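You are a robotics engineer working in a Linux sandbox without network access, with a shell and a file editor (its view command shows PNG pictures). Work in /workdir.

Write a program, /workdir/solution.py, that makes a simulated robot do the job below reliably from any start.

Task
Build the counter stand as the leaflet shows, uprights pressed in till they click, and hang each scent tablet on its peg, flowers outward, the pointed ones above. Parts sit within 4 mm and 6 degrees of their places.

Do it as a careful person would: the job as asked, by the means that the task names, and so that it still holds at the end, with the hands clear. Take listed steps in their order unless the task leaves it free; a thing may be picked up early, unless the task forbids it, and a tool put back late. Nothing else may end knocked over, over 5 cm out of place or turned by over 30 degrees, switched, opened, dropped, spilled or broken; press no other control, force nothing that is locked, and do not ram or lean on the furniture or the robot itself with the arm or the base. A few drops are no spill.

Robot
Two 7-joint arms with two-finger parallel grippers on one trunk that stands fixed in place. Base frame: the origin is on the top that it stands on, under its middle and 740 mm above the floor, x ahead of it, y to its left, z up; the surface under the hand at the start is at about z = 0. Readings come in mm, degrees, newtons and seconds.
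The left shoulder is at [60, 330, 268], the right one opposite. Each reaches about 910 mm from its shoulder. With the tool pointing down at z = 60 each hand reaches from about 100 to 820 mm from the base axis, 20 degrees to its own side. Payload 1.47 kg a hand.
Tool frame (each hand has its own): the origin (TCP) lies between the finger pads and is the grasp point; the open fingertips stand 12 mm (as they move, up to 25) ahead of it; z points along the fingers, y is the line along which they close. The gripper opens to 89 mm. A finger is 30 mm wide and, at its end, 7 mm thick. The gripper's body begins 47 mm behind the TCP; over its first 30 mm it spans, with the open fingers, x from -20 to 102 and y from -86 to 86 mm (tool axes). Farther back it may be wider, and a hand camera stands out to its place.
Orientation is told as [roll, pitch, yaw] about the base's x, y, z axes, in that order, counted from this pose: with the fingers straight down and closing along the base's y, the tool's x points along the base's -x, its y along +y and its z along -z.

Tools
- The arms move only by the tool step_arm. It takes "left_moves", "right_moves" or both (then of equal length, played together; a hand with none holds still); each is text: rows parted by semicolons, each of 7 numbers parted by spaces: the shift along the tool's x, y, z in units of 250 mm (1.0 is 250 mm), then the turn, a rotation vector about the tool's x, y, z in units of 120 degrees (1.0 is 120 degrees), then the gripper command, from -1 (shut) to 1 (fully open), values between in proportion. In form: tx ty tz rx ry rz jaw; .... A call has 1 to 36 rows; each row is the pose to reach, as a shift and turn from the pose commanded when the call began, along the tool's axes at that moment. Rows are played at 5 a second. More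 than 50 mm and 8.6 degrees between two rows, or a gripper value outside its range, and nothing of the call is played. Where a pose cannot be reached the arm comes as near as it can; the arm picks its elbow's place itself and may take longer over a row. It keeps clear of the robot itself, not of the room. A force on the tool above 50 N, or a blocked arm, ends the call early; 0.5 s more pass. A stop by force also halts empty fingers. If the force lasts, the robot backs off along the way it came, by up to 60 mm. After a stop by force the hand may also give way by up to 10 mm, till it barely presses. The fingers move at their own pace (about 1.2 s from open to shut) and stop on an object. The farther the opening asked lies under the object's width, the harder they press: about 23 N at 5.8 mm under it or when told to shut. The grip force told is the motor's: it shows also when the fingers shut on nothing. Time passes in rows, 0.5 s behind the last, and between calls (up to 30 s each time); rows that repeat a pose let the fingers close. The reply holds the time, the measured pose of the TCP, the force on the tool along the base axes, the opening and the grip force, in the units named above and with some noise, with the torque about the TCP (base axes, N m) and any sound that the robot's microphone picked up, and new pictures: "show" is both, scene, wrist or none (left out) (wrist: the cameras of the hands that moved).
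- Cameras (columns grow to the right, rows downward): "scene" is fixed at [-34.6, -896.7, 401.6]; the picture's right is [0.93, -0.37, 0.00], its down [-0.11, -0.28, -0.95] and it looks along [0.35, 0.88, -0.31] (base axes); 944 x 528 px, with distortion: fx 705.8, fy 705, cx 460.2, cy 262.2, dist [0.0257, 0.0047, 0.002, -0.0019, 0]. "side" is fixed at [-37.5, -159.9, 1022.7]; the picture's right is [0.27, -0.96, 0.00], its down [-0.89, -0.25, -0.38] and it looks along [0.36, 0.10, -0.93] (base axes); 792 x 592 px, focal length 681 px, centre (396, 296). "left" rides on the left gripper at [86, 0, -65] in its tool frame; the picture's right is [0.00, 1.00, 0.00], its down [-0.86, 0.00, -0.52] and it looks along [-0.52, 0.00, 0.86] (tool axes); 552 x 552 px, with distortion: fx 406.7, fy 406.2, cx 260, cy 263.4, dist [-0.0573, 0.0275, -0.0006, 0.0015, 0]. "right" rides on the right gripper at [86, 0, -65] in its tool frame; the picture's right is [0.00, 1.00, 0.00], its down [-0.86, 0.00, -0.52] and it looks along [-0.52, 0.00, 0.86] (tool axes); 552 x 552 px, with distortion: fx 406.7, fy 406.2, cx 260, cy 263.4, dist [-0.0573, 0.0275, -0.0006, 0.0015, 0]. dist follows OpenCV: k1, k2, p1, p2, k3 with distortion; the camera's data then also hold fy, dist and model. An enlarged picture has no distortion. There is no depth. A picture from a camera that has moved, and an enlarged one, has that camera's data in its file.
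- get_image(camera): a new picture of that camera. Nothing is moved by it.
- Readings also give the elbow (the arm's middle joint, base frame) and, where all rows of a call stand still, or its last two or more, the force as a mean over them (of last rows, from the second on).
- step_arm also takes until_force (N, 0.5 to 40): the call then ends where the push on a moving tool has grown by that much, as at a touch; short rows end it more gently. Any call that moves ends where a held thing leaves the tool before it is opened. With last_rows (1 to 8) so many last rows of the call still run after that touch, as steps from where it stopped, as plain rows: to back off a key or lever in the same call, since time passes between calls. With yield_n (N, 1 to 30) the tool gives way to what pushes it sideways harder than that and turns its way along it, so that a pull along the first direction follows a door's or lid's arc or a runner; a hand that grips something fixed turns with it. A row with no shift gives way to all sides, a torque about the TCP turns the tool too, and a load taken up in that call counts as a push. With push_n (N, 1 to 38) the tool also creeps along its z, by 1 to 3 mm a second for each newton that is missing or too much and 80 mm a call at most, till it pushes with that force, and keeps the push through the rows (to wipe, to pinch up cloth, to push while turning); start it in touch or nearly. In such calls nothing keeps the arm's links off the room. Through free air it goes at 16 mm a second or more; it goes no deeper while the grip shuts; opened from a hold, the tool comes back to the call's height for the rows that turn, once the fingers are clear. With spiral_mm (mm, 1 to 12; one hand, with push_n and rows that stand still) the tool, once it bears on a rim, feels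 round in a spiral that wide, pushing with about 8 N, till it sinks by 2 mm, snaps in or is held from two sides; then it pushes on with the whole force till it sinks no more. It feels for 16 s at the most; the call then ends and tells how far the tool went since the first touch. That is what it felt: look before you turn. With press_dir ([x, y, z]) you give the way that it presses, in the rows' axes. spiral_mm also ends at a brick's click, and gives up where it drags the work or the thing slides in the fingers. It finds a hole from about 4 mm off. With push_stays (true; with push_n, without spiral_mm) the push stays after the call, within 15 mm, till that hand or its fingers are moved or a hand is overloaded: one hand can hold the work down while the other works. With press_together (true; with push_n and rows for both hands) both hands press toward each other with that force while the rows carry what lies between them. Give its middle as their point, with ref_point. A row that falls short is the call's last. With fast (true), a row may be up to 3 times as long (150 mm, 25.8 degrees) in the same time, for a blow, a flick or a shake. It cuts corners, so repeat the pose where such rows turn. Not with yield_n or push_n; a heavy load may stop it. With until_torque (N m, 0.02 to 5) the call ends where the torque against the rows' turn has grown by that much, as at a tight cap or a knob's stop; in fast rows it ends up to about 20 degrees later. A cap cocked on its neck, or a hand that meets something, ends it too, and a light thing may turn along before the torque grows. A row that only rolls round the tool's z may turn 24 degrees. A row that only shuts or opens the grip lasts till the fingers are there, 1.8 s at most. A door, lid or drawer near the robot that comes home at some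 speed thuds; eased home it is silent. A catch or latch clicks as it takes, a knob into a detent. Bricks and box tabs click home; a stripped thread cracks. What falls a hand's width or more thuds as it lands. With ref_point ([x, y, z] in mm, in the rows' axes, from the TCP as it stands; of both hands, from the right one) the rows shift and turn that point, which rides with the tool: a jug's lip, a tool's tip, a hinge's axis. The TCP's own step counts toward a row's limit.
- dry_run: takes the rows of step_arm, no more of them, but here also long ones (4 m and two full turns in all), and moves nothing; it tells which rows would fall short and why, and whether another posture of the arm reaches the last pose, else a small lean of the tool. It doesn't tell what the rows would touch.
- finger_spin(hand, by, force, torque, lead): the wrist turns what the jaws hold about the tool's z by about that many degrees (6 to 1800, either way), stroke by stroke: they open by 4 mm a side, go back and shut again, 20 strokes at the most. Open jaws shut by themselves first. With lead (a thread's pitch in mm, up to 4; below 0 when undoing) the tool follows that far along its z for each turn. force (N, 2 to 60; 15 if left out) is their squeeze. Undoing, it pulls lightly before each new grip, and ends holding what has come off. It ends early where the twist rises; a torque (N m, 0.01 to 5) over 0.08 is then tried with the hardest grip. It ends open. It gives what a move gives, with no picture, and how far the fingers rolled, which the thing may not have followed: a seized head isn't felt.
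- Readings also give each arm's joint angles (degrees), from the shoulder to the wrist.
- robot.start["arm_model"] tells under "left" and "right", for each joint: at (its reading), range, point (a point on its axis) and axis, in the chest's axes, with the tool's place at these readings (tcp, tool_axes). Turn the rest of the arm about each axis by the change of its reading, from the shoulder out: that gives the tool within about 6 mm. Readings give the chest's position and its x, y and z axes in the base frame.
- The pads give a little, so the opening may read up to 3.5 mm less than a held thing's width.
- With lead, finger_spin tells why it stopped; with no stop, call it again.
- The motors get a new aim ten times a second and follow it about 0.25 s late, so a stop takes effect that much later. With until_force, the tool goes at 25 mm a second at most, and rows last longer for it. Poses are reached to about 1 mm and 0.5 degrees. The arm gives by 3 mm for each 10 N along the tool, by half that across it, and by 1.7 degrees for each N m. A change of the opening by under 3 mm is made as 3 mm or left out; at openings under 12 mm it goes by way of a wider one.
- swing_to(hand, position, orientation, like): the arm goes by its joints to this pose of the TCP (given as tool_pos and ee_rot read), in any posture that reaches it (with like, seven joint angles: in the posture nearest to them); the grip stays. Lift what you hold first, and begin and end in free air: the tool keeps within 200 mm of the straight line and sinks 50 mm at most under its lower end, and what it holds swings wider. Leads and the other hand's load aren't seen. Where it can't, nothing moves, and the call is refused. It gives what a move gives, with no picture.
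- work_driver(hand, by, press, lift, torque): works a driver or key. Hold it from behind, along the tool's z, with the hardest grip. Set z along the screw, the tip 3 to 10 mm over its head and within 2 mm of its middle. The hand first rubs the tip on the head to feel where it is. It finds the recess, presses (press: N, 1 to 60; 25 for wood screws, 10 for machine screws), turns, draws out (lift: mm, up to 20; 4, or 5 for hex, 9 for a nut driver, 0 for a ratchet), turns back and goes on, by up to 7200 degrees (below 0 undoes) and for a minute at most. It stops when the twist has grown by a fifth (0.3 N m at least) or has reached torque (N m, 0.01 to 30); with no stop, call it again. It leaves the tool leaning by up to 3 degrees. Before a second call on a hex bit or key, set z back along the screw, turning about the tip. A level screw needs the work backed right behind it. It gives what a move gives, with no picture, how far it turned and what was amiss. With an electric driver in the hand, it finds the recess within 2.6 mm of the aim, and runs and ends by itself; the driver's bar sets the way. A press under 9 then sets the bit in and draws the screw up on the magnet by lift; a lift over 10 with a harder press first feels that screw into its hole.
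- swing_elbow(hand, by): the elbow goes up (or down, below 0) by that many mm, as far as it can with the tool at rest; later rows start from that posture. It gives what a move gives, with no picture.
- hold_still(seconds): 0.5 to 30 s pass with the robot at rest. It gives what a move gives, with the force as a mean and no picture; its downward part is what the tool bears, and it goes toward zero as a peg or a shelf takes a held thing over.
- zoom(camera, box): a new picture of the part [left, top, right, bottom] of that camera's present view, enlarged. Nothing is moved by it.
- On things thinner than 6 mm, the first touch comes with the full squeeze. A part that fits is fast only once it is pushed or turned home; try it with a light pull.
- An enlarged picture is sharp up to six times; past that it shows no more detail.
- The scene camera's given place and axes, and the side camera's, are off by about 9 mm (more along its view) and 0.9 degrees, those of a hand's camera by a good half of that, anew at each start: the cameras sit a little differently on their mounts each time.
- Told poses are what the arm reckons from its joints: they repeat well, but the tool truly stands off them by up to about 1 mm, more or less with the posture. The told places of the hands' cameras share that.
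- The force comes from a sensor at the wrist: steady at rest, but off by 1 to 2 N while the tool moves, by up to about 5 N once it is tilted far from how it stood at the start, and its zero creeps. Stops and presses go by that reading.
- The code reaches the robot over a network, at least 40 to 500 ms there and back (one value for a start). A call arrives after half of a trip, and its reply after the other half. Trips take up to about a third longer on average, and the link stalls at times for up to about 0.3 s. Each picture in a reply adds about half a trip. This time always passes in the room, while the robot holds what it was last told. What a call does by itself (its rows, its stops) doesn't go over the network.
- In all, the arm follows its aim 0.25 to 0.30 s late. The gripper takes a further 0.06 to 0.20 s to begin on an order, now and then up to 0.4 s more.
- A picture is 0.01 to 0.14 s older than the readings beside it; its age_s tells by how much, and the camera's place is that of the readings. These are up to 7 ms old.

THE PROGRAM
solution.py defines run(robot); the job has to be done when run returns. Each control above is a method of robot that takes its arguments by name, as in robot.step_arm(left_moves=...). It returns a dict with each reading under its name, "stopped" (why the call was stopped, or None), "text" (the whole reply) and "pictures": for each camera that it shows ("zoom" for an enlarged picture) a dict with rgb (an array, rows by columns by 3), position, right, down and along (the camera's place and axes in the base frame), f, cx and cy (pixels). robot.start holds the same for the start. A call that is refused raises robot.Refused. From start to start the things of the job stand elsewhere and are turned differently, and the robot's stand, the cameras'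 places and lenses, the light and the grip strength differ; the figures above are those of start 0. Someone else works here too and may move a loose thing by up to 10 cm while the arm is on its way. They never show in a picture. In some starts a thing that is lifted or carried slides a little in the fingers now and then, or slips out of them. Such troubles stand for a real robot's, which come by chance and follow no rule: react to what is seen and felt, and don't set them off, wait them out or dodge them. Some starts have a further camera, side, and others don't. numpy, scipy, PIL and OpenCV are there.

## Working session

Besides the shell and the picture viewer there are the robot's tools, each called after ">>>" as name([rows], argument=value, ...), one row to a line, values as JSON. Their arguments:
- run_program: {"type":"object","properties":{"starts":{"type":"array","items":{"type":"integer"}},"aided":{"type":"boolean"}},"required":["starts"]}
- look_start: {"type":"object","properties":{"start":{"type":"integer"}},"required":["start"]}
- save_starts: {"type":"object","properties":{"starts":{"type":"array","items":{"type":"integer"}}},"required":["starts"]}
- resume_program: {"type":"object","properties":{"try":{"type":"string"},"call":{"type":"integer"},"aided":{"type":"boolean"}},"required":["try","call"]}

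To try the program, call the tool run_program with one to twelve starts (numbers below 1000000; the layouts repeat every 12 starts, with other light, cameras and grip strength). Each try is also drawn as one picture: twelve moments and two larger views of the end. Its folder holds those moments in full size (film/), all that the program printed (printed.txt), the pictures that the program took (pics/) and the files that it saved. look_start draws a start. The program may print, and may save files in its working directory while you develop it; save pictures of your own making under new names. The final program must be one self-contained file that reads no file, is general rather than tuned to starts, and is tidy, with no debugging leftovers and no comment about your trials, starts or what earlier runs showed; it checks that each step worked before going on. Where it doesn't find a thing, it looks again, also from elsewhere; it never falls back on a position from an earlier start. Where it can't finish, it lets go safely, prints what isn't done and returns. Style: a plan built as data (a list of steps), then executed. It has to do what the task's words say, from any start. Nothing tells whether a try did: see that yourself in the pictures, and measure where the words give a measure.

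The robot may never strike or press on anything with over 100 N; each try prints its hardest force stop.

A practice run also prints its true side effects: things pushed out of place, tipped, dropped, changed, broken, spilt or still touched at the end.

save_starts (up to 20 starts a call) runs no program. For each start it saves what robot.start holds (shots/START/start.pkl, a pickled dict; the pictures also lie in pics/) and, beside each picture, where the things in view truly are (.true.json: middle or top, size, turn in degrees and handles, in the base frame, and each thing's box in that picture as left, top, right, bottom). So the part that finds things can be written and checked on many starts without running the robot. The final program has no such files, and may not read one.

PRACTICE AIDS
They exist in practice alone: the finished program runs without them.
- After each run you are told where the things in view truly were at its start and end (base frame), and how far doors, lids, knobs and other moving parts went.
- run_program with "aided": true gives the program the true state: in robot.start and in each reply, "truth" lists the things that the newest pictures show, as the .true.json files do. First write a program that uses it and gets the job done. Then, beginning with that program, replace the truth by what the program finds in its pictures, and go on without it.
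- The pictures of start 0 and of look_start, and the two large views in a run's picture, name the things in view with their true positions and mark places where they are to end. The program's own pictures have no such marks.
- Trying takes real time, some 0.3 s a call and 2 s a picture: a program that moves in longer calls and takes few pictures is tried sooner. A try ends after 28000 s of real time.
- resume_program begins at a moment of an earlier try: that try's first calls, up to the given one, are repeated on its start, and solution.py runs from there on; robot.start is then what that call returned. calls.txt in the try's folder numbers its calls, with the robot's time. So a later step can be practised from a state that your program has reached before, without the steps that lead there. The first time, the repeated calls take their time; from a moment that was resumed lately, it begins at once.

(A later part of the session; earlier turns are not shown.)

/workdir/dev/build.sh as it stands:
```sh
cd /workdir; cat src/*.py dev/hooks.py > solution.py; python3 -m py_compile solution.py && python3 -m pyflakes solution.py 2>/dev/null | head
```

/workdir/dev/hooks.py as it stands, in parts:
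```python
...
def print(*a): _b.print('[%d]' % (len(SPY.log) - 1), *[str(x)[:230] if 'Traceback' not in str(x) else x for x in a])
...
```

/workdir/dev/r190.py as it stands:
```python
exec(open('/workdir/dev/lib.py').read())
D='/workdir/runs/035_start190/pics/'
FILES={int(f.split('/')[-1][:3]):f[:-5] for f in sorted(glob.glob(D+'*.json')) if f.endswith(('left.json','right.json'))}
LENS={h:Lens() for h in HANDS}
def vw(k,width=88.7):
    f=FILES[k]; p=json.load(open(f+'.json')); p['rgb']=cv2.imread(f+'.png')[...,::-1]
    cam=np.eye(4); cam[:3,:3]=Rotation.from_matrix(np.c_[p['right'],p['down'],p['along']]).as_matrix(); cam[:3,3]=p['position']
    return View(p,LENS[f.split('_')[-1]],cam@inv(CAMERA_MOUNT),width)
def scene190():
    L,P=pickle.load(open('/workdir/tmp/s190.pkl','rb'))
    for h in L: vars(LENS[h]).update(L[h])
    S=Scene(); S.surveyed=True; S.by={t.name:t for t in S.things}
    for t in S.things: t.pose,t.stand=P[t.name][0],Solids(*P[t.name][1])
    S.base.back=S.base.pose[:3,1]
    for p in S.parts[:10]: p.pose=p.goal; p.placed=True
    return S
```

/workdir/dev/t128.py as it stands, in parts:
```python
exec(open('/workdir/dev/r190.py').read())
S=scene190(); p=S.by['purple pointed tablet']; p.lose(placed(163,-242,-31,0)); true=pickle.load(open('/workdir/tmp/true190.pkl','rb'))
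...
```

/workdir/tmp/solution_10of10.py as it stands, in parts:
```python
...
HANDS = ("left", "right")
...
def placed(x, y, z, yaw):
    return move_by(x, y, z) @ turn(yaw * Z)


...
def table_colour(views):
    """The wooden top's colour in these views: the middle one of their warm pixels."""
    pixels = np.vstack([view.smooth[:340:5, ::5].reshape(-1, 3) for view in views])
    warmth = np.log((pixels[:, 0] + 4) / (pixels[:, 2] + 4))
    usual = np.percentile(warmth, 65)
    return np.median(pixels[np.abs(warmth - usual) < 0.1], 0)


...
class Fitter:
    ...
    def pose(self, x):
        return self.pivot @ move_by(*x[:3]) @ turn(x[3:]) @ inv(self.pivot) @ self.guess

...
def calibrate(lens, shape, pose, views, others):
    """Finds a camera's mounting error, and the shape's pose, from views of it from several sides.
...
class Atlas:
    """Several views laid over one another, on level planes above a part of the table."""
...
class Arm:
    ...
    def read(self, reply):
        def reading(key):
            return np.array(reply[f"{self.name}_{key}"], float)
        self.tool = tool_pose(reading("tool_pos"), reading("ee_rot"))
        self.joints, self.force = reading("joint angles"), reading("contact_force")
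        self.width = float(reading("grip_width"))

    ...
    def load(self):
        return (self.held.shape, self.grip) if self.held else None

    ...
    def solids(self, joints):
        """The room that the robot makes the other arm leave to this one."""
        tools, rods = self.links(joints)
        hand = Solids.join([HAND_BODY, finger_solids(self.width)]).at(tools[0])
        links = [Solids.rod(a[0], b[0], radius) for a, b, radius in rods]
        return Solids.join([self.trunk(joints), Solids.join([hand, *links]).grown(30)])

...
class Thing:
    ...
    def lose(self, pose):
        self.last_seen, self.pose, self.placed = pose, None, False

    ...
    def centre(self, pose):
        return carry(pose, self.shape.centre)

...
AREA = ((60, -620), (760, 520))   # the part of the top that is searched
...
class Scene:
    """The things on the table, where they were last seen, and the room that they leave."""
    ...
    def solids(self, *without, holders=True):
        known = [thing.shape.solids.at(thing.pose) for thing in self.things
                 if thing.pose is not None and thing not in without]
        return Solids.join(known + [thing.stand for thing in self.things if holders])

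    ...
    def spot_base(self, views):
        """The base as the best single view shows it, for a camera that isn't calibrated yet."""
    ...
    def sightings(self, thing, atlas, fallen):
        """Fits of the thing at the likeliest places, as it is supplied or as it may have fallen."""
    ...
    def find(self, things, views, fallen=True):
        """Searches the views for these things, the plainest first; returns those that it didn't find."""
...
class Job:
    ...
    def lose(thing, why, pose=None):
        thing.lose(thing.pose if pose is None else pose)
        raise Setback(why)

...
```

View /workdir/tmp/loop189.png

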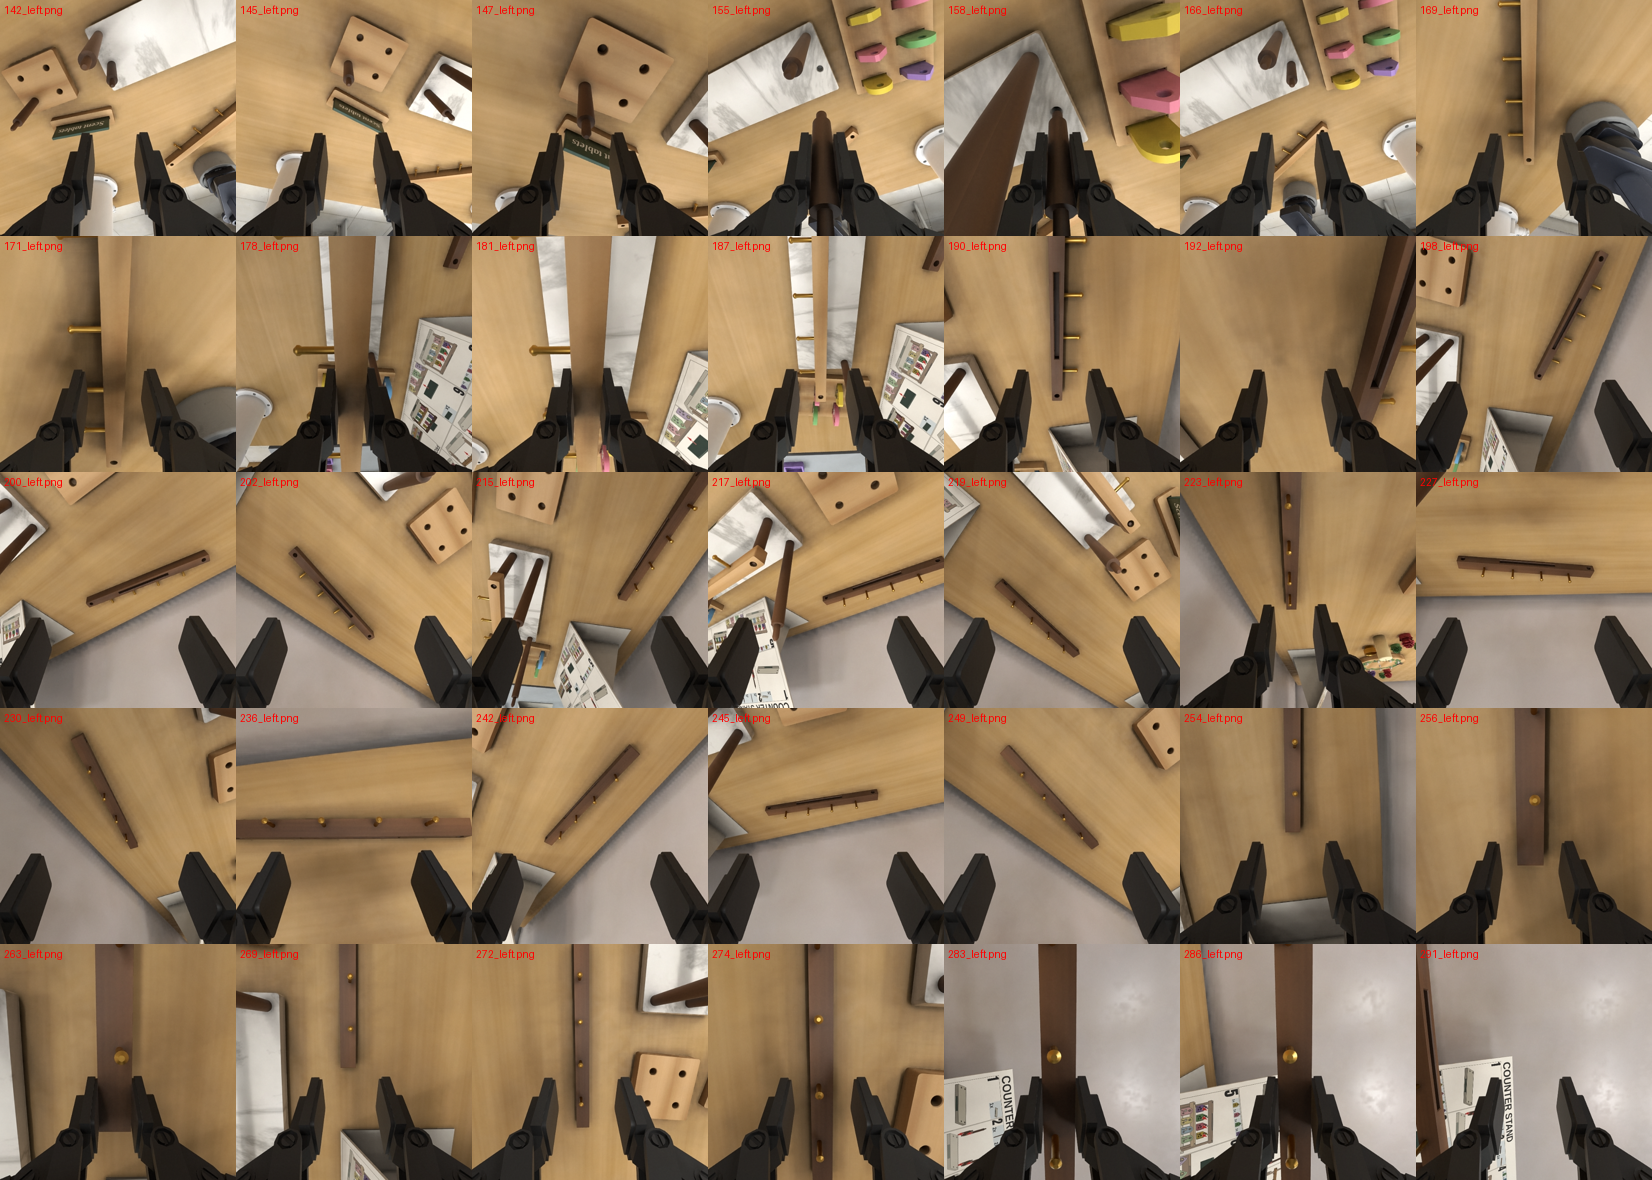

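```bash
cd /workdir; export OMP_NUM_THREADS=1; cat > dev/t129.py <<'E'
exec(open('/workdir/dev/r190.py').read().replace('035_start190','035_start189'))
S=Scene(); V=[vw(k) for k in sorted(k for k in FILES if k and FILES[k].endswith('left'))[:8]]; LENS['left'].table=table_colour(V[:4]); S.spot_base(V[:4])
S.base.pose=calibrate(LENS['left'],S.base.shape,S.base.pose,V,S.solids(S.base)); S.base.back=S.base.pose[:3,1]; S.surveyed=True
for q in S.parts[:5]: q.pose=q.goal; q.placed=True
p=S.parts[5]
old={}; exec(open('/workdir/tmp/solution_10of10.py').read(),old) if False else None
for ks in ((198,200,202),(215,217,219),(227,230),(242,245,249)):
    V=[vw(k) for k in ks]; p.pose=None
    st=max((f.trust for f in S.sightings(p,Atlas(V,*AREA),False)),default=0)
    S.find([p],V); print(ks,'as supplied %.2f'%st,None if p.pose is None else (p.centre(p.pose),'z axis',p.pose[:3,2],'y axis',p.pose[:3,1]))
E
timeout 300 python3 dev/t129.py
cat > dev/mk190.py <<'E'
exec(open('/workdir/dev/r190.py').read())
import base64
S=scene190(); p=S.by['purple pointed tablet']; p.lose(placed(163,-242,-31,0))
st=pickle.load(open('/workdir/shots/190/start.pkl','rb'))
for q in S.parts[:4]: q.secure=True
R=dict(step='mount the purple pointed tablet',count=1,surveyed=True,back=S.base.back,start={k:v for k,v in st.items() if k in ('arm_model','chest axes','chest position')},
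 things={t.name:dict({k:v for k,v in vars(t).items() if k in ('pose','placed','secure','home','last_seen')},stand=(t.stand.poses,t.stand.halves,t.stand.radii)) for t in S.things},
 arms={h:dict(resting=h=='right',held=None,lens=vars(LENS[h])) for h in HANDS})
os.system('sh /workdir/dev/build.sh')
open('/workdir/solution.py','a').write('_RESUME = _pickle.loads(_b64.b64decode(%r))\n'%base64.b64encode(pickle.dumps(R)))
E
python3 dev/mk190.py; tail -c 100 solution.py
```

```text
(198, 200, 202) as supplied 0.88 (array([670.48, 203.75,  10.16]), 'z axis', array([-0., -0.,  1.]), 'y axis', array([-0.98,  0.2 , -0.  ]))
(215, 217, 219) as supplied 0.53 (array([659.87, 194.48,   7.  ]), 'z axis', array([-0.99,  0.13, -0.01]), 'y axis', array([ 0.01, -0.  , -1.  ]))
(227, 230) as supplied 0.52 (array([659.73, 194.45,   7.69]), 'z axis', array([-0.99,  0.13, -0.  ]), 'y axis', array([ 0.,  0., -1.]))
(242, 245, 249) as supplied 0.47 (array([659.5 , 194.09,   7.39]), 'z axis', array([-0.99,  0.13,  0.  ]), 'y axis', array([-0.,  0., -1.]))
rphhvr9RxxtbP0jVP5R0lGJqSQIAAGgIaAtLAIWUaA2HlFKUKEsBSwOFlGpQAgAAiUMM3lwmQ9qY/0LxP6hClHSUYnV1dXUu'))
```

```bash
cd /workdir; tail -2 runs/035_start190/calls.txt; ls runs/035_start190/pics | grep png | sed 's/.png//' | awk -F_ '$1>290 && $1<380' | tr '\n' ' '; echo; awk '$1>=285 && $1<=345' runs/035_start190/calls.txt | sed 's/ s step_arm/ step/; s/ s swing_to/ SWING/' | tr '\n' ';'
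```

```text
764 2286.5 s swing_to
765 2288.5 s swing_to
291_left 294_left 296_left 305_left 310_left 314_left 316_left 322_left 325_left 333_left 336_left 338_left 341_left 343_left 354_left 363_right 366_right 369_right 372_right 376_right 379_right 
285 673.8 step;286 674.7 step;287 678.2 step;288 679.6 step;289 680.9 step;290 684.1 step;291 685.0 step;292 687.3 step;293 692.9 SWING;294 693.9 step;295 696.5 SWING;296 697.4 step;297 704.0 step;298 708.2 SWING;299 709.2 step;300 711.3 step;301 712.2 step;302 715.9 step;303 718.0 step;304 720.1 step;305 721.8 step;306 722.9 SWING;307 724.8 step;308 727.4 step;309 729.7 SWING;310 735.5 SWING;311 736.5 step;312 757.3 step;313 759.5 SWING;314 762.5 SWING;315 764.6 SWING;316 767.5 SWING;317 769.8 SWING;318 771.9 SWING;319 772.9 step;320 775.0 step;321 780.9 SWING;322 781.8 step;323 787.4 SWING;324 789.6 SWING;325 790.5 step;326 792.2 SWING;327 793.8 SWING;328 794.8 step;329 826.8 step;330 829.4 SWING;331 830.4 step;332 832.7 step;333 839.8 SWING;334 840.7 step;335 842.1 SWING;336 848.4 SWING;337 849.3 step;338 851.5 SWING;339 852.4 step;340 859.9 step;341 862.7 SWING;342 863.6 step;343 865.7 step;344 868.4 SWING;345 870.5 SWING;
```

>>> resume_program(try="035_start190", call=308)

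```text
start 190: the program ran to its end; ended at 815 s after 30 calls; force stops 0; side effects: none; picture: runs/038_start190/film.png
truly, at the start (base frame, mm): marble stand base middle [369.0, 73.0, 12.0], turned -90.0 degrees; plain peg rail middle [173.0, 107.0, 11.0], turned 58.0 degrees; arched scent tablet middle [269.0, -219.0, 37.0], turned -78.0 degrees; arched scent tablet middle [149.0, -176.0, 37.0], turned -78.0 degrees; arched scent tablet middle [306.0, -141.0, 37.0], turned -78.0 degrees; arched scent tablet middle [216.0, -231.0, 37.0], turned -78.0 degrees; slotted peg rail middle [475.0, 85.0, 11.0], turned -87.0 degrees; pointed scent tablet middle [164.0, -242.0, 37.0], turned -78.0 degrees; pointed scent tablet middle [320.0, -208.0, 37.0], turned -78.0 degrees; pointed scent tablet middle [201.0, -164.0, 37.0], turned -78.0 degrees; pointed scent tablet middle [254.0, -153.0, 37.0], turned -78.0 degrees; header sign middle [327.0, 349.0, 31.0], turned -77.0 degrees; short upright middle [506.0, 344.0, 65.0], turned -70.0 degrees; short upright middle [525.0, 291.0, 65.0], turned -70.0 degrees; tall upright middle [553.0, 361.0, 107.0], turned -70.0 degrees; tall upright middle [572.0, 309.0, 107.0], turned -70.0 degrees
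truly, at the end (base frame, mm): marble stand base middle [369.0, 73.0, 12.0], turned -90.0 degrees; plain peg rail middle [344.0, 73.0, 113.0], turned -90.0 degrees; arched scent tablet middle [339.0, 166.0, 89.0], turned -90.0 degrees; arched scent tablet middle [340.0, 104.0, 89.0], turned -89.0 degrees; arched scent tablet middle [339.0, 42.0, 89.0], turned -90.0 degrees; arched scent tablet middle [340.0, -20.0, 89.0], turned -90.0 degrees; slotted peg rail middle [398.0, 73.0, 197.0], turned -90.0 degrees; pointed scent tablet middle [395.0, 166.0, 174.0], turned -90.0 degrees; pointed scent tablet middle [320.0, -208.0, 37.0], turned -78.0 degrees; pointed scent tablet middle [201.0, -164.0, 37.0], turned -78.0 degrees; pointed scent tablet middle [254.0, -153.0, 37.0], turned -78.0 degrees; header sign middle [327.0, 349.0, 31.0], turned -77.0 degrees; short upright middle [357.0, 211.0, 65.0], turned 176.0 degrees; short upright middle [357.0, -65.0, 65.0], turned -118.0 degrees; tall upright middle [411.0, -65.0, 107.0], turned -100.0 degrees; tall upright middle [411.0, 211.0, 107.0], turned -136.0 degrees
[3] mount the purple pointed tablet: no grasp was found that leads to its place
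[30] The stand is built and the tablets are hung.
[30] robot time 815.1 cpu 32
```

```bash
cd /workdir; cat src/*.py > solution.py; python3 -m py_compile solution.py && diff tmp/solution_10of10.py solution.py
```

```text
1585a1586
> RING = 50 * np.array([slanted(X, Z, yaw) for yaw in range(0, 360, 10)])
1661,1662c1662,1673
<     def is_possible(self, thing, pose):
<         """Whether a part has room at this pose, or a heavy thing could have been pushed there."""
---
>     def is_over_top(self, part, found):
>         """Whether the wooden top shows round a sighting, as it doesn't round a look-alike on another bench."""
>         centre, others, wood = part.centre(found.pose), self.solids(part, holders=False), [0.5] * 6
>         for view in (edges.view for edges, _, _ in found.matches):
>             ring = RING + centre + (centre - view.eye) * centre[2] / (view.eye - centre)[2]
>             pixels = view.project(ring)
>             seen = view.inside(pixels) & ~Solids.join([others, view.blinds]).hides(ring, view.eye)
>             wood += list(view.sample(view.likeness("wood"), pixels[None])[0, seen])
>         return np.mean(wood) > 0.15
> 
>     def is_possible(self, thing, found):
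>         """Whether a part has room on the top where it seems to be, or a heavy thing could have been pushed there."""
1664,1666c1675,1677
<             taken = Solids.join([self.solids(thing, holders=False), TOP])
<             return taken.gap(carry_balls(pose, thing.shape.balls)) > -3
<         return thing.last_seen is None or thing.miss(pose, thing.last_seen)[0] < 160
---
>             gap = Solids.join([self.solids(thing, holders=False), TOP]).gap(carry_balls(found.pose, thing.shape.balls))
>             return gap > -3 and (not self.surveyed or self.is_over_top(thing, found))
>         return thing.last_seen is None or thing.miss(found.pose, thing.last_seen)[0] < 160
1673,1675c1684,1688
<         for has_fallen, least in ((False, PLAIN), (False, SURE), (True, SURE))[:2 + fallen]:
<             missing = [thing for thing in things if thing.pose is None and (thing.rests or not has_fallen)]
<             sightings = [(shape, found) for shape, thing in {thing.shape: thing for thing in missing}.items()
---
>         for least, ways in ((PLAIN, {False}), (SURE, {False, fallen})):
>             missing = [thing for thing in things if thing.pose is None]
>             sightings = [((found.trust - 0.1 * has_fallen) * found.share ** 0.5, shape, found)
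>                          for shape, thing in {thing.shape: thing for thing in missing}.items()
>                          for has_fallen in ways if thing.rests or not has_fallen
1677c1690
<             for shape, found in sorted(sightings, key=lambda entry: -entry[1].trust * entry[1].share ** 0.5):
---
>             for _, shape, found in sorted(sightings, key=lambda entry: -entry[0]):
1679c1692
<                 if thing and self.is_possible(thing, found.pose):
---
>                 if thing and self.is_possible(thing, found):
```

>>> run_program(starts=[198,199,200,201,202])

```text
start 198: the program ran to its end; ended at 1076 s after 505 calls; force stops 0; side effects: none; picture: runs/039_start198/film.png
truly, at the start (base frame, mm): marble stand base middle [324.0, -136.0, 12.0], turned -83.0 degrees; plain peg rail middle [155.0, 3.0, 11.0], turned 74.0 degrees; arched scent tablet middle [281.0, -450.0, 37.0], turned -97.0 degrees; arched scent tablet middle [182.0, -370.0, 37.0], turned -97.0 degrees; arched scent tablet middle [341.0, -388.0, 37.0], turned -97.0 degrees; arched scent tablet middle [227.0, -443.0, 37.0], turned -97.0 degrees; slotted peg rail middle [477.0, -115.0, 11.0], turned -92.0 degrees; pointed scent tablet middle [175.0, -437.0, 37.0], turned -97.0 degrees; pointed scent tablet middle [334.0, -456.0, 37.0], turned -97.0 degrees; pointed scent tablet middle [235.0, -376.0, 37.0], turned -97.0 degrees; pointed scent tablet middle [289.0, -382.0, 37.0], turned -97.0 degrees; header sign middle [285.0, 128.0, 31.0], turned -79.0 degrees; short upright middle [411.0, 171.0, 65.0], turned -81.0 degrees; short upright middle [420.0, 116.0, 65.0], turned -81.0 degrees; tall upright middle [460.0, 179.0, 107.0], turned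 -81.0 degrees; tall upright middle [469.0, 124.0, 107.0], turned -81.0 degrees
truly, at the end (base frame, mm): marble stand base middle [324.0, -136.0, 12.0], turned -83.0 degrees; plain peg rail middle [299.0, -139.0, 113.0], turned -82.0 degrees; arched scent tablet middle [283.0, -47.0, 89.0], turned -83.0 degrees; arched scent tablet middle [290.0, -109.0, 89.0], turned -83.0 degrees; arched scent tablet middle [298.0, -170.0, 89.0], turned -82.0 degrees; arched scent tablet middle [306.0, -232.0, 89.0], turned -83.0 degrees; slotted peg rail middle [353.0, -131.0, 197.0], turned -83.0 degrees; pointed scent tablet middle [337.0, -40.0, 173.0], turned -83.0 degrees; pointed scent tablet middle [345.0, -101.0, 173.0], turned -82.0 degrees; pointed scent tablet middle [353.0, -163.0, 173.0], turned -83.0 degrees; pointed scent tablet middle [361.0, -224.0, 173.0], turned -83.0 degrees; header sign middle [364.0, -130.0, 224.0], turned -83.0 degrees; short upright middle [330.0, -274.0, 65.0], turned -175.0 degrees; short upright middle [294.0, 0.0, 65.0], turned -92.0 degrees; tall upright middle [383.0, -267.0, 107.0], turned -43.0 degrees; tall upright middle [348.0, 7.0, 107.0], turned -20.0 degrees
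The stand is built and the tablets are hung.

start 199: the program ran to its end; ended at 984 s after 402 calls; force stops 0; side effects: none; picture: runs/039_start199/film.png
truly, at the start (base frame, mm): marble stand base middle [371.0, -18.0, 12.0], turned -86.0 degrees; plain peg rail middle [208.0, -36.0, 11.0], turned -87.0 degrees; arched scent tablet middle [444.0, -351.0, 37.0], turned -53.0 degrees; arched scent tablet middle [317.0, -361.0, 37.0], turned -53.0 degrees; arched scent tablet middle [446.0, -265.0, 37.0], turned -53.0 degrees; arched scent tablet middle [401.0, -383.0, 37.0], turned -53.0 degrees; slotted peg rail middle [493.0, -46.0, 11.0], turned -90.0 degrees; pointed scent tablet middle [358.0, -415.0, 37.0], turned -53.0 degrees; pointed scent tablet middle [486.0, -319.0, 37.0], turned -53.0 degrees; pointed scent tablet middle [360.0, -329.0, 37.0], turned -53.0 degrees; pointed scent tablet middle [403.0, -297.0, 37.0], turned -53.0 degrees; header sign middle [269.0, 267.0, 31.0], turned -95.0 degrees; short upright middle [436.0, 280.0, 65.0], turned -108.0 degrees; short upright middle [419.0, 226.0, 65.0], turned -108.0 degrees; tall upright middle [484.0, 264.0, 107.0], turned -108.0 degrees; tall upright middle [466.0, 211.0, 107.0], turned -108.0 degrees
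truly, at the end (base frame, mm): marble stand base middle [371.0, -18.0, 12.0], turned -86.0 degrees; plain peg rail middle [346.0, -19.0, 113.0], turned -86.0 degrees; arched scent tablet middle [335.0, 73.0, 89.0], turned -86.0 degrees; arched scent tablet middle [339.0, 11.0, 89.0], turned -86.0 degrees; arched scent tablet middle [343.0, -51.0, 89.0], turned -86.0 degrees; arched scent tablet middle [348.0, -113.0, 89.0], turned -87.0 degrees; slotted peg rail middle [400.0, -15.0, 197.0], turned -86.0 degrees; pointed scent tablet middle [389.0, 77.0, 174.0], turned -86.0 degrees; pointed scent tablet middle [393.0, 15.0, 174.0], turned -86.0 degrees; pointed scent tablet middle [397.0, -46.0, 174.0], turned -87.0 degrees; pointed scent tablet middle [401.0, -108.0, 174.0], turned -86.0 degrees; header sign middle [413.0, -14.0, 224.0], turned -87.0 degrees; short upright middle [368.0, -156.0, 65.0], turned -160.0 degrees; short upright middle [351.0, 119.0, 65.0], turned 39.0 degrees; tall upright middle [422.0, -153.0, 107.0], turned 171.0 degrees; tall upright middle [404.0, 123.0, 107.0], turned -134.0 degrees
The stand is built and the tablets are hung.

start 200: the program ran to its end; ended at 850 s after 392 calls; force stops 0; side effects: none; picture: runs/039_start200/film.png
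truly, at the start (base frame, mm): marble stand base middle [360.0, 74.0, 12.0], turned -94.0 degrees; plain peg rail middle [167.0, 55.0, 11.0], turned 112.0 degrees; arched scent tablet middle [348.0, -266.0, 37.0], turned -107.0 degrees; arched scent tablet middle [265.0, -170.0, 37.0], turned -107.0 degrees; arched scent tablet middle [419.0, -216.0, 37.0], turned -107.0 degrees; arched scent tablet middle [297.0, -250.0, 37.0], turned -107.0 degrees; slotted peg rail middle [489.0, 63.0, 11.0], turned -88.0 degrees; pointed scent tablet middle [246.0, -235.0, 37.0], turned -107.0 degrees; pointed scent tablet middle [399.0, -281.0, 37.0], turned -107.0 degrees; pointed scent tablet middle [316.0, -185.0, 37.0], turned -107.0 degrees; pointed scent tablet middle [368.0, -201.0, 37.0], turned -107.0 degrees; header sign middle [364.0, 360.0, 31.0], turned -82.0 degrees; short upright middle [504.0, 341.0, 65.0], turned -68.0 degrees; short upright middle [525.0, 289.0, 65.0], turned -68.0 degrees; tall upright middle [550.0, 360.0, 107.0], turned -68.0 degrees; tall upright middle [571.0, 308.0, 107.0], turned -68.0 degrees
truly, at the end (base frame, mm): marble stand base middle [360.0, 74.0, 12.0], turned -94.0 degrees; plain peg rail middle [335.0, 75.0, 113.0], turned -94.0 degrees; arched scent tablet middle [335.0, 168.0, 89.0], turned -94.0 degrees; arched scent tablet middle [332.0, 106.0, 89.0], turned -94.0 degrees; arched scent tablet middle [328.0, 45.0, 89.0], turned -94.0 degrees; arched scent tablet middle [324.0, -17.0, 89.0], turned -94.0 degrees; slotted peg rail middle [389.0, 72.0, 197.0], turned -94.0 degrees; pointed scent tablet middle [389.0, 166.0, 173.0], turned -93.0 degrees; pointed scent tablet middle [385.0, 104.0, 173.0], turned -94.0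 degrees; pointed scent tablet middle [382.0, 42.0, 173.0], turned -94.0 degrees; pointed scent tablet middle [378.0, -20.0, 173.0], turned -94.0 degrees; header sign middle [401.0, 72.0, 224.0], turned -94.0 degrees; short upright middle [357.0, 212.0, 65.0], turned -55.0 degrees; short upright middle [339.0, -63.0, 65.0], turned -113.0 degrees; tall upright middle [393.0, -67.0, 107.0], turned -87.0 degrees; tall upright middle [411.0, 209.0, 107.0], turned -125.0 degrees
The stand is built and the tablets are hung.

start 201: the program ran to its end; ended at 883 s after 396 calls; force stops 0; side effects: none; picture: runs/039_start201/film.png
truly, at the start (base frame, mm): marble stand base middle [383.0, -17.0, 12.0], turned -93.0 degrees; plain peg rail middle [150.0, -20.0, 11.0], turned 117.0 degrees; arched scent tablet middle [399.0, -313.0, 37.0], turned -97.0 degrees; arched scent tablet middle [301.0, -232.0, 37.0], turned -97.0 degrees; arched scent tablet middle [460.0, -252.0, 37.0], turned -97.0 degrees; arched scent tablet middle [345.0, -306.0, 37.0], turned -97.0 degrees; slotted peg rail middle [608.0, 169.0, 11.0], turned 79.0 degrees; pointed scent tablet middle [293.0, -299.0, 37.0], turned -97.0 degrees; pointed scent tablet middle [451.0, -320.0, 37.0], turned -97.0 degrees; pointed scent tablet middle [354.0, -239.0, 37.0], turned -97.0 degrees; pointed scent tablet middle [408.0, -246.0, 37.0], turned -97.0 degrees; header sign middle [290.0, 236.0, 31.0], turned -104.0 degrees; short upright middle [382.0, 290.0, 65.0], turned -96.0 degrees; short upright middle [377.0, 234.0, 65.0], turned -96.0 degrees; tall upright middle [432.0, 285.0, 107.0], turned -96.0 degrees; tall upright middle [426.0, 229.0, 107.0], turned -96.0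 degrees
truly, at the end (base frame, mm): marble stand base middle [383.0, -17.0, 12.0], turned -93.0 degrees; plain peg rail middle [358.0, -16.0, 113.0], turned -93.0 degrees; arched scent tablet middle [357.0, 77.0, 89.0], turned -92.0 degrees; arched scent tablet middle [354.0, 15.0, 89.0], turned -92.0 degrees; arched scent tablet middle [352.0, -47.0, 89.0], turned -92.0 degrees; arched scent tablet middle [350.0, -109.0, 89.0], turned -93.0 degrees; slotted peg rail middle [412.0, -18.0, 197.0], turned -93.0 degrees; pointed scent tablet middle [411.0, 75.0, 173.0], turned -92.0 degrees; pointed scent tablet middle [407.0, 14.0, 173.0], turned -93.0 degrees; pointed scent tablet middle [405.0, -49.0, 173.0], turned -93.0 degrees; pointed scent tablet middle [403.0, -110.0, 173.0], turned -92.0 degrees; header sign middle [424.0, -18.0, 224.0], turned -93.0 degrees; short upright middle [365.0, -154.0, 65.0], turned -141.0 degrees; short upright middle [377.0, 122.0, 65.0], turned 47.0 degrees; tall upright middle [431.0, 119.0, 107.0], turned -135.0 degrees; tall upright middle [419.0, -156.0, 107.0], turned -93.0 degrees
The stand is built and the tablets are hung.

start 202: the program ran to its end; ended at 933 s after 438 calls; force stops 0; side effects: none; picture: runs/039_start202/film.png
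truly, at the start (base frame, mm): marble stand base middle [369.0, 73.0, 12.0], turned -90.0 degrees; plain peg rail middle [173.0, 107.0, 11.0], turned 58.0 degrees; arched scent tablet middle [269.0, -219.0, 37.0], turned -78.0 degrees; arched scent tablet middle [149.0, -176.0, 37.0], turned -78.0 degrees; arched scent tablet middle [306.0, -141.0, 37.0], turned -78.0 degrees; arched scent tablet middle [216.0, -231.0, 37.0], turned -78.0 degrees; slotted peg rail middle [475.0, 85.0, 11.0], turned -87.0 degrees; pointed scent tablet middle [164.0, -242.0, 37.0], turned -78.0 degrees; pointed scent tablet middle [320.0, -208.0, 37.0], turned -78.0 degrees; pointed scent tablet middle [201.0, -164.0, 37.0], turned -78.0 degrees; pointed scent tablet middle [254.0, -153.0, 37.0], turned -78.0 degrees; header sign middle [327.0, 349.0, 31.0], turned -77.0 degrees; short upright middle [506.0, 344.0, 65.0], turned -70.0 degrees; short upright middle [525.0, 291.0, 65.0], turned -70.0 degrees; tall upright middle [553.0, 361.0, 107.0], turned -70.0 degrees; tall upright middle [572.0, 309.0, 107.0], turned -70.0 degrees
truly, at the end (base frame, mm): marble stand base middle [369.0, 73.0, 12.0], turned -90.0 degrees; plain peg rail middle [344.0, 73.0, 113.0], turned -90.0 degrees; arched scent tablet middle [339.0, 166.0, 89.0], turned -90.0 degrees; arched scent tablet middle [339.0, 104.0, 89.0], turned -90.0 degrees; arched scent tablet middle [340.0, 42.0, 89.0], turned -90.0 degrees; arched scent tablet middle [339.0, -20.0, 89.0], turned -90.0 degrees; slotted peg rail middle [398.0, 74.0, 197.0], turned -90.0 degrees; pointed scent tablet middle [394.0, 167.0, 174.0], turned -90.0 degrees; pointed scent tablet middle [394.0, 105.0, 174.0], turned -90.0 degrees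; pointed scent tablet middle [394.0, 43.0, 174.0], turned -90.0 degrees; pointed scent tablet middle [393.0, -19.0, 174.0], turned -90.0 degrees; header sign middle [411.0, 74.0, 224.0], turned -90.0 degrees; short upright middle [357.0, 211.0, 65.0], turned -178.0 degrees; short upright middle [357.0, -65.0, 65.0], turned -100.0 degrees; tall upright middle [411.0, -65.0, 107.0], turned -106.0 degrees; tall upright middle [411.0, 211.0, 107.0], turned -123.0 degrees
The stand is built and the tablets are hung.
```

>>> run_program(starts=[203,204,205,206,207])

```text
start 203: the program ran to its end; ended at 947 s after 400 calls; force stops 0; side effects: none; picture: runs/040_start203/film.png
truly, at the start (base frame, mm): marble stand base middle [363.0, 89.0, 12.0], turned -89.0 degrees; plain peg rail middle [189.0, 117.0, 11.0], turned 113.0 degrees; arched scent tablet middle [255.0, -202.0, 37.0], turned -94.0 degrees; arched scent tablet middle [153.0, -127.0, 37.0], turned -94.0 degrees; arched scent tablet middle [312.0, -137.0, 37.0], turned -94.0 degrees; arched scent tablet middle [201.0, -198.0, 37.0], turned -94.0 degrees; slotted peg rail middle [470.0, 78.0, 11.0], turned -92.0 degrees; pointed scent tablet middle [148.0, -195.0, 37.0], turned -94.0 degrees; pointed scent tablet middle [308.0, -205.0, 37.0], turned -94.0 degrees; pointed scent tablet middle [206.0, -130.0, 37.0], turned -94.0 degrees; pointed scent tablet middle [260.0, -134.0, 37.0], turned -94.0 degrees; header sign middle [221.0, 354.0, 31.0], turned -117.0 degrees; short upright middle [495.0, 363.0, 65.0], turned -112.0 degrees; short upright middle [474.0, 311.0, 65.0], turned -112.0 degrees; tall upright middle [541.0, 345.0, 107.0], turned -112.0 degrees;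 tall upright middle [520.0, 293.0, 107.0], turned -112.0 degrees
truly, at the end (base frame, mm): marble stand base middle [363.0, 89.0, 12.0], turned -89.0 degrees; plain peg rail middle [338.0, 88.0, 113.0], turned -89.0 degrees; arched scent tablet middle [332.0, 181.0, 89.0], turned -89.0 degrees; arched scent tablet middle [333.0, 119.0, 89.0], turned -90.0 degrees; arched scent tablet middle [334.0, 57.0, 89.0], turned -89.0 degrees; arched scent tablet middle [335.0, -5.0, 89.0], turned -89.0 degrees; slotted peg rail middle [392.0, 90.0, 197.0], turned -89.0 degrees; pointed scent tablet middle [385.0, 182.0, 173.0], turned -90.0 degrees; pointed scent tablet middle [387.0, 121.0, 173.0], turned -89.0 degrees; pointed scent tablet middle [388.0, 59.0, 173.0], turned -89.0 degrees; pointed scent tablet middle [388.0, -3.0, 173.0], turned -89.0 degrees; header sign middle [405.0, 90.0, 224.0], turned -89.0 degrees; short upright middle [353.0, -50.0, 65.0], turned -165.0 degrees; short upright middle [350.0, 226.0, 65.0], turned -129.0 degrees; tall upright middle [407.0, -49.0, 107.0], turned 165.0 degrees; tall upright middle [404.0, 227.0, 107.0], turned -153.0 degrees
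The stand is built and the tablets are hung.

start 204: the program ran to its end; ended at 1146 s after 503 calls; force stops 0; side effects: none; picture: runs/040_start204/film.png
truly, at the start (base frame, mm): marble stand base middle [354.0, -73.0, 12.0], turned -87.0 degrees; plain peg rail middle [145.0, -10.0, 11.0], turned -81.0 degrees; arched scent tablet middle [266.0, -389.0, 37.0], turned -99.0 degrees; arched scent tablet middle [171.0, -305.0, 37.0], turned -99.0 degrees; arched scent tablet middle [329.0, -330.0, 37.0], turned -99.0 degrees; arched scent tablet middle [212.0, -381.0, 37.0], turned -99.0 degrees; slotted peg rail middle [527.0, 99.0, 11.0], turned -78.0 degrees; pointed scent tablet middle [160.0, -373.0, 37.0], turned -99.0 degrees; pointed scent tablet middle [318.0, -398.0, 37.0], turned -99.0 degrees; pointed scent tablet middle [223.0, -314.0, 37.0], turned -99.0 degrees; pointed scent tablet middle [276.0, -322.0, 37.0], turned -99.0 degrees; header sign middle [214.0, 229.0, 31.0], turned -112.0 degrees; short upright middle [341.0, 262.0, 65.0], turned -93.0 degrees; short upright middle [338.0, 206.0, 65.0], turned -93.0 degrees; tall upright middle [390.0, 259.0, 107.0], turned -93.0 degrees; tall upright middle [388.0, 203.0, 107.0], turned -93.0 degrees
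truly, at the end (base frame, mm): marble stand base middle [354.0, -73.0, 12.0], turned -87.0 degrees; plain peg rail middle [329.0, -74.0, 113.0], turned -87.0 degrees; arched scent tablet middle [320.0, 19.0, 89.0], turned -87.0 degrees; arched scent tablet middle [322.0, -43.0, 89.0], turned -87.0 degrees; arched scent tablet middle [326.0, -105.0, 89.0], turned -87.0 degrees; arched scent tablet middle [328.0, -167.0, 89.0], turned -87.0 degrees; slotted peg rail middle [383.0, -71.0, 197.0], turned -87.0 degrees; pointed scent tablet middle [375.0, 22.0, 173.0], turned -87.0 degrees; pointed scent tablet middle [377.0, -40.0, 173.0], turned -87.0 degrees; pointed scent tablet middle [381.0, -102.0, 173.0], turned -87.0 degrees; pointed scent tablet middle [383.0, -164.0, 173.0], turned -87.0 degrees; header sign middle [396.0, -71.0, 224.0], turned -87.0 degrees; short upright middle [336.0, 65.0, 65.0], turned 14.0 degrees; short upright middle [349.0, -211.0, 65.0], turned -132.0 degrees; tall upright middle [403.0, -209.0, 107.0], turned -79.0 degrees; tall upright middle [390.0, 67.0, 107.0], turned -151.0 degrees
The stand is built and the tablets are hung.

start 205: the program ran to its end; ended at 1007 s after 427 calls; force stops 0; side effects: none; picture: runs/040_start205/film.png
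truly, at the start (base frame, mm): marble stand base middle [271.0, 79.0, 12.0], turned -113.0 degrees; plain peg rail middle [93.0, 68.0, 11.0], turned -85.0 degrees; arched scent tablet middle [397.0, -239.0, 37.0], turned -75.0 degrees; arched scent tablet middle [276.0, -202.0, 37.0], turned -75.0 degrees; arched scent tablet middle [430.0, -160.0, 37.0], turned -75.0 degrees; arched scent tablet middle [345.0, -254.0, 37.0], turned -75.0 degrees; slotted peg rail middle [462.0, 143.0, 11.0], turned -89.0 degrees; pointed scent tablet middle [293.0, -267.0, 37.0], turned -75.0 degrees; pointed scent tablet middle [448.0, -226.0, 37.0], turned -75.0 degrees; pointed scent tablet middle [327.0, -188.0, 37.0], turned -75.0 degrees; pointed scent tablet middle [379.0, -174.0, 37.0], turned -75.0 degrees; header sign middle [194.0, 337.0, 31.0], turned -58.0 degrees; short upright middle [326.0, 393.0, 65.0], turned -104.0 degrees; short upright middle [313.0, 339.0, 65.0], turned -104.0 degrees; tall upright middle [375.0, 381.0, 107.0], turned -104.0 degrees; tall upright middle [361.0, 327.0, 107.0], turned -104.0 degrees
truly, at the end (base frame, mm): marble stand base middle [271.0, 79.0, 12.0], turned -113.0 degrees; plain peg rail middle [248.0, 89.0, 113.0], turned -113.0 degrees; arched scent tablet middle [281.0, 176.0, 89.0], turned -113.0 degrees; arched scent tablet middle [256.0, 120.0, 89.0], turned -113.0 degrees; arched scent tablet middle [232.0, 62.0, 89.0], turned -113.0 degrees; arched scent tablet middle [207.0, 6.0, 89.0], turned -114.0 degrees; slotted peg rail middle [298.0, 68.0, 197.0], turned -113.0 degrees; pointed scent tablet middle [330.0, 156.0, 174.0], turned -113.0 degrees; pointed scent tablet middle [306.0, 99.0, 174.0], turned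 -113.0 degrees; pointed scent tablet middle [280.0, 42.0, 174.0], turned -113.0 degrees; pointed scent tablet middle [257.0, -15.0, 174.0], turned -113.0 degrees; header sign middle [310.0, 64.0, 224.0], turned -113.0 degrees; short upright middle [205.0, -43.0, 65.0], turned -122.0 degrees; short upright middle [315.0, 211.0, 65.0], turned 155.0 degrees; tall upright middle [255.0, -64.0, 107.0], turned -151.0 degrees; tall upright middle [364.0, 189.0, 107.0], turned -115.0 degrees
The stand is built and the tablets are hung.

start 206: the program ran to its end; ended at 1102 s after 468 calls; force stops 0; side effects: none; picture: runs/040_start206/film.png
truly, at the start (base frame, mm): marble stand base middle [360.0, -24.0, 12.0], turned -86.0 degrees; plain peg rail middle [157.0, 8.0, 11.0], turned -112.0 degrees; arched scent tablet middle [373.0, -340.0, 37.0], turned -80.0 degrees; arched scent tablet middle [256.0, -291.0, 37.0], turned -80.0 degrees; arched scent tablet middle [414.0, -264.0, 37.0], turned -80.0 degrees; arched scent tablet middle [320.0, -349.0, 37.0], turned -80.0 degrees; slotted peg rail middle [540.0, 192.0, 11.0], turned 80.0 degrees; pointed scent tablet middle [267.0, -358.0, 37.0], turned -80.0 degrees; pointed scent tablet middle [425.0, -331.0, 37.0], turned -80.0 degrees; pointed scent tablet middle [308.0, -282.0, 37.0], turned -80.0 degrees; pointed scent tablet middle [361.0, -273.0, 37.0], turned -80.0 degrees; header sign middle [194.0, 248.0, 31.0], turned -103.0 degrees; short upright middle [395.0, 242.0, 65.0], turned -97.0 degrees; short upright middle [388.0, 186.0, 65.0], turned -97.0 degrees; tall upright middle [445.0, 236.0, 107.0], turned -97.0 degrees; tall upright middle [438.0, 180.0, 107.0], turned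 -97.0 degrees
truly, at the end (base frame, mm): marble stand base middle [360.0, -24.0, 12.0], turned -86.0 degrees; plain peg rail middle [335.0, -26.0, 113.0], turned -86.0 degrees; arched scent tablet middle [324.0, 66.0, 89.0], turned -86.0 degrees; arched scent tablet middle [327.0, 5.0, 89.0], turned -86.0 degrees; arched scent tablet middle [333.0, -57.0, 89.0], turned -86.0 degrees; arched scent tablet middle [337.0, -119.0, 89.0], turned -86.0 degrees; slotted peg rail middle [389.0, -21.0, 197.0], turned -86.0 degrees; pointed scent tablet middle [378.0, 71.0, 174.0], turned -86.0 degrees; pointed scent tablet middle [382.0, 9.0, 174.0], turned -86.0 degrees; pointed scent tablet middle [386.0, -53.0, 174.0], turned -86.0 degrees; pointed scent tablet middle [391.0, -115.0, 174.0], turned -86.0 degrees; header sign middle [402.0, -21.0, 224.0], turned -86.0 degrees; short upright middle [357.0, -162.0, 65.0], turned -138.0 degrees; short upright middle [339.0, 113.0, 65.0], turned 34.0 degrees; tall upright middle [393.0, 117.0, 107.0], turned -132.0 degrees; tall upright middle [411.0, -159.0, 107.0], turned -93.0 degrees
The stand is built and the tablets are hung.

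start 207: the program ran to its end; ended at 854 s after 393 calls; force stops 0; side effects: none; picture: runs/040_start207/film.png
truly, at the start (base frame, mm): marble stand base middle [414.0, -17.0, 12.0], turned -96.0 degrees; plain peg rail middle [222.0, -10.0, 11.0], turned -120.0 degrees; arched scent tablet middle [345.0, -352.0, 37.0], turned -105.0 degrees; arched scent tablet middle [260.0, -258.0, 37.0], turned -105.0 degrees; arched scent tablet middle [414.0, -300.0, 37.0], turned -105.0 degrees; arched scent tablet middle [293.0, -338.0, 37.0], turned -105.0 degrees; slotted peg rail middle [559.0, 169.0, 11.0], turned 102.0 degrees; pointed scent tablet middle [242.0, -324.0, 37.0], turned -105.0 degrees; pointed scent tablet middle [396.0, -366.0, 37.0], turned -105.0 degrees; pointed scent tablet middle [311.0, -272.0, 37.0], turned -105.0 degrees; pointed scent tablet middle [363.0, -286.0, 37.0], turned -105.0 degrees; header sign middle [276.0, 276.0, 31.0], turned -87.0 degrees; short upright middle [378.0, 277.0, 65.0], turned -100.0 degrees; short upright middle [369.0, 222.0, 65.0], turned -100.0 degrees; tall upright middle [428.0, 269.0, 107.0], turned -100.0 degrees; tall upright middle [418.0, 214.0, 107.0], turned -100.0 degrees
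truly, at the end (base frame, mm): marble stand base middle [414.0, -17.0, 12.0], turned -96.0 degrees; plain peg rail middle [389.0, -14.0, 113.0], turned -96.0 degrees; arched scent tablet middle [394.0, 79.0, 89.0], turned -96.0 degrees; arched scent tablet middle [388.0, 17.0, 89.0], turned -95.0 degrees; arched scent tablet middle [380.0, -45.0, 89.0], turned -96.0 degrees; arched scent tablet middle [375.0, -106.0, 89.0], turned -96.0 degrees; slotted peg rail middle [443.0, -19.0, 197.0], turned -96.0 degrees; pointed scent tablet middle [449.0, 74.0, 173.0], turned -95.0 degrees; pointed scent tablet middle [441.0, 12.0, 173.0], turned -96.0 degrees; pointed scent tablet middle [436.0, -50.0, 173.0], turned -96.0 degrees; pointed scent tablet middle [429.0, -111.0, 173.0], turned -96.0 degrees; header sign middle [455.0, -20.0, 224.0], turned -96.0 degrees; short upright middle [388.0, -153.0, 65.0], turned -92.0 degrees; short upright middle [416.0, 122.0, 65.0], turned -76.0 degrees; tall upright middle [470.0, 116.0, 107.0], turned -117.0 degrees; tall upright middle [442.0, -158.0, 107.0], turned -87.0 degrees
The stand is built and the tablets are hung.
```

```bash
cd /workdir; export OMP_NUM_THREADS=1; python3 -c "
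from PIL import Image, ImageDraw
import glob
W=Image.new('RGB',(480*4,400*3),'white')
for k,d in enumerate(sorted(glob.glob('runs/039_*')+glob.glob('runs/040_*'))):
    f=sorted(glob.glob(d+'/pics/*.png'))[-1]
    im=Image.open(f).convert('RGB').rotate(180).crop((20,130,500,530)); ImageDraw.Draw(im).text((4,4),d[-3:],fill='red')
    W.paste(im,((k%4)*480,(k//4)*400))
W.save('tmp/ends040.png')
"; for d in runs/039_* runs/040_*; do cmp $d/solution.py solution.py && echo -n "same "; done
```

```text
same same same same same same same same same same 
```

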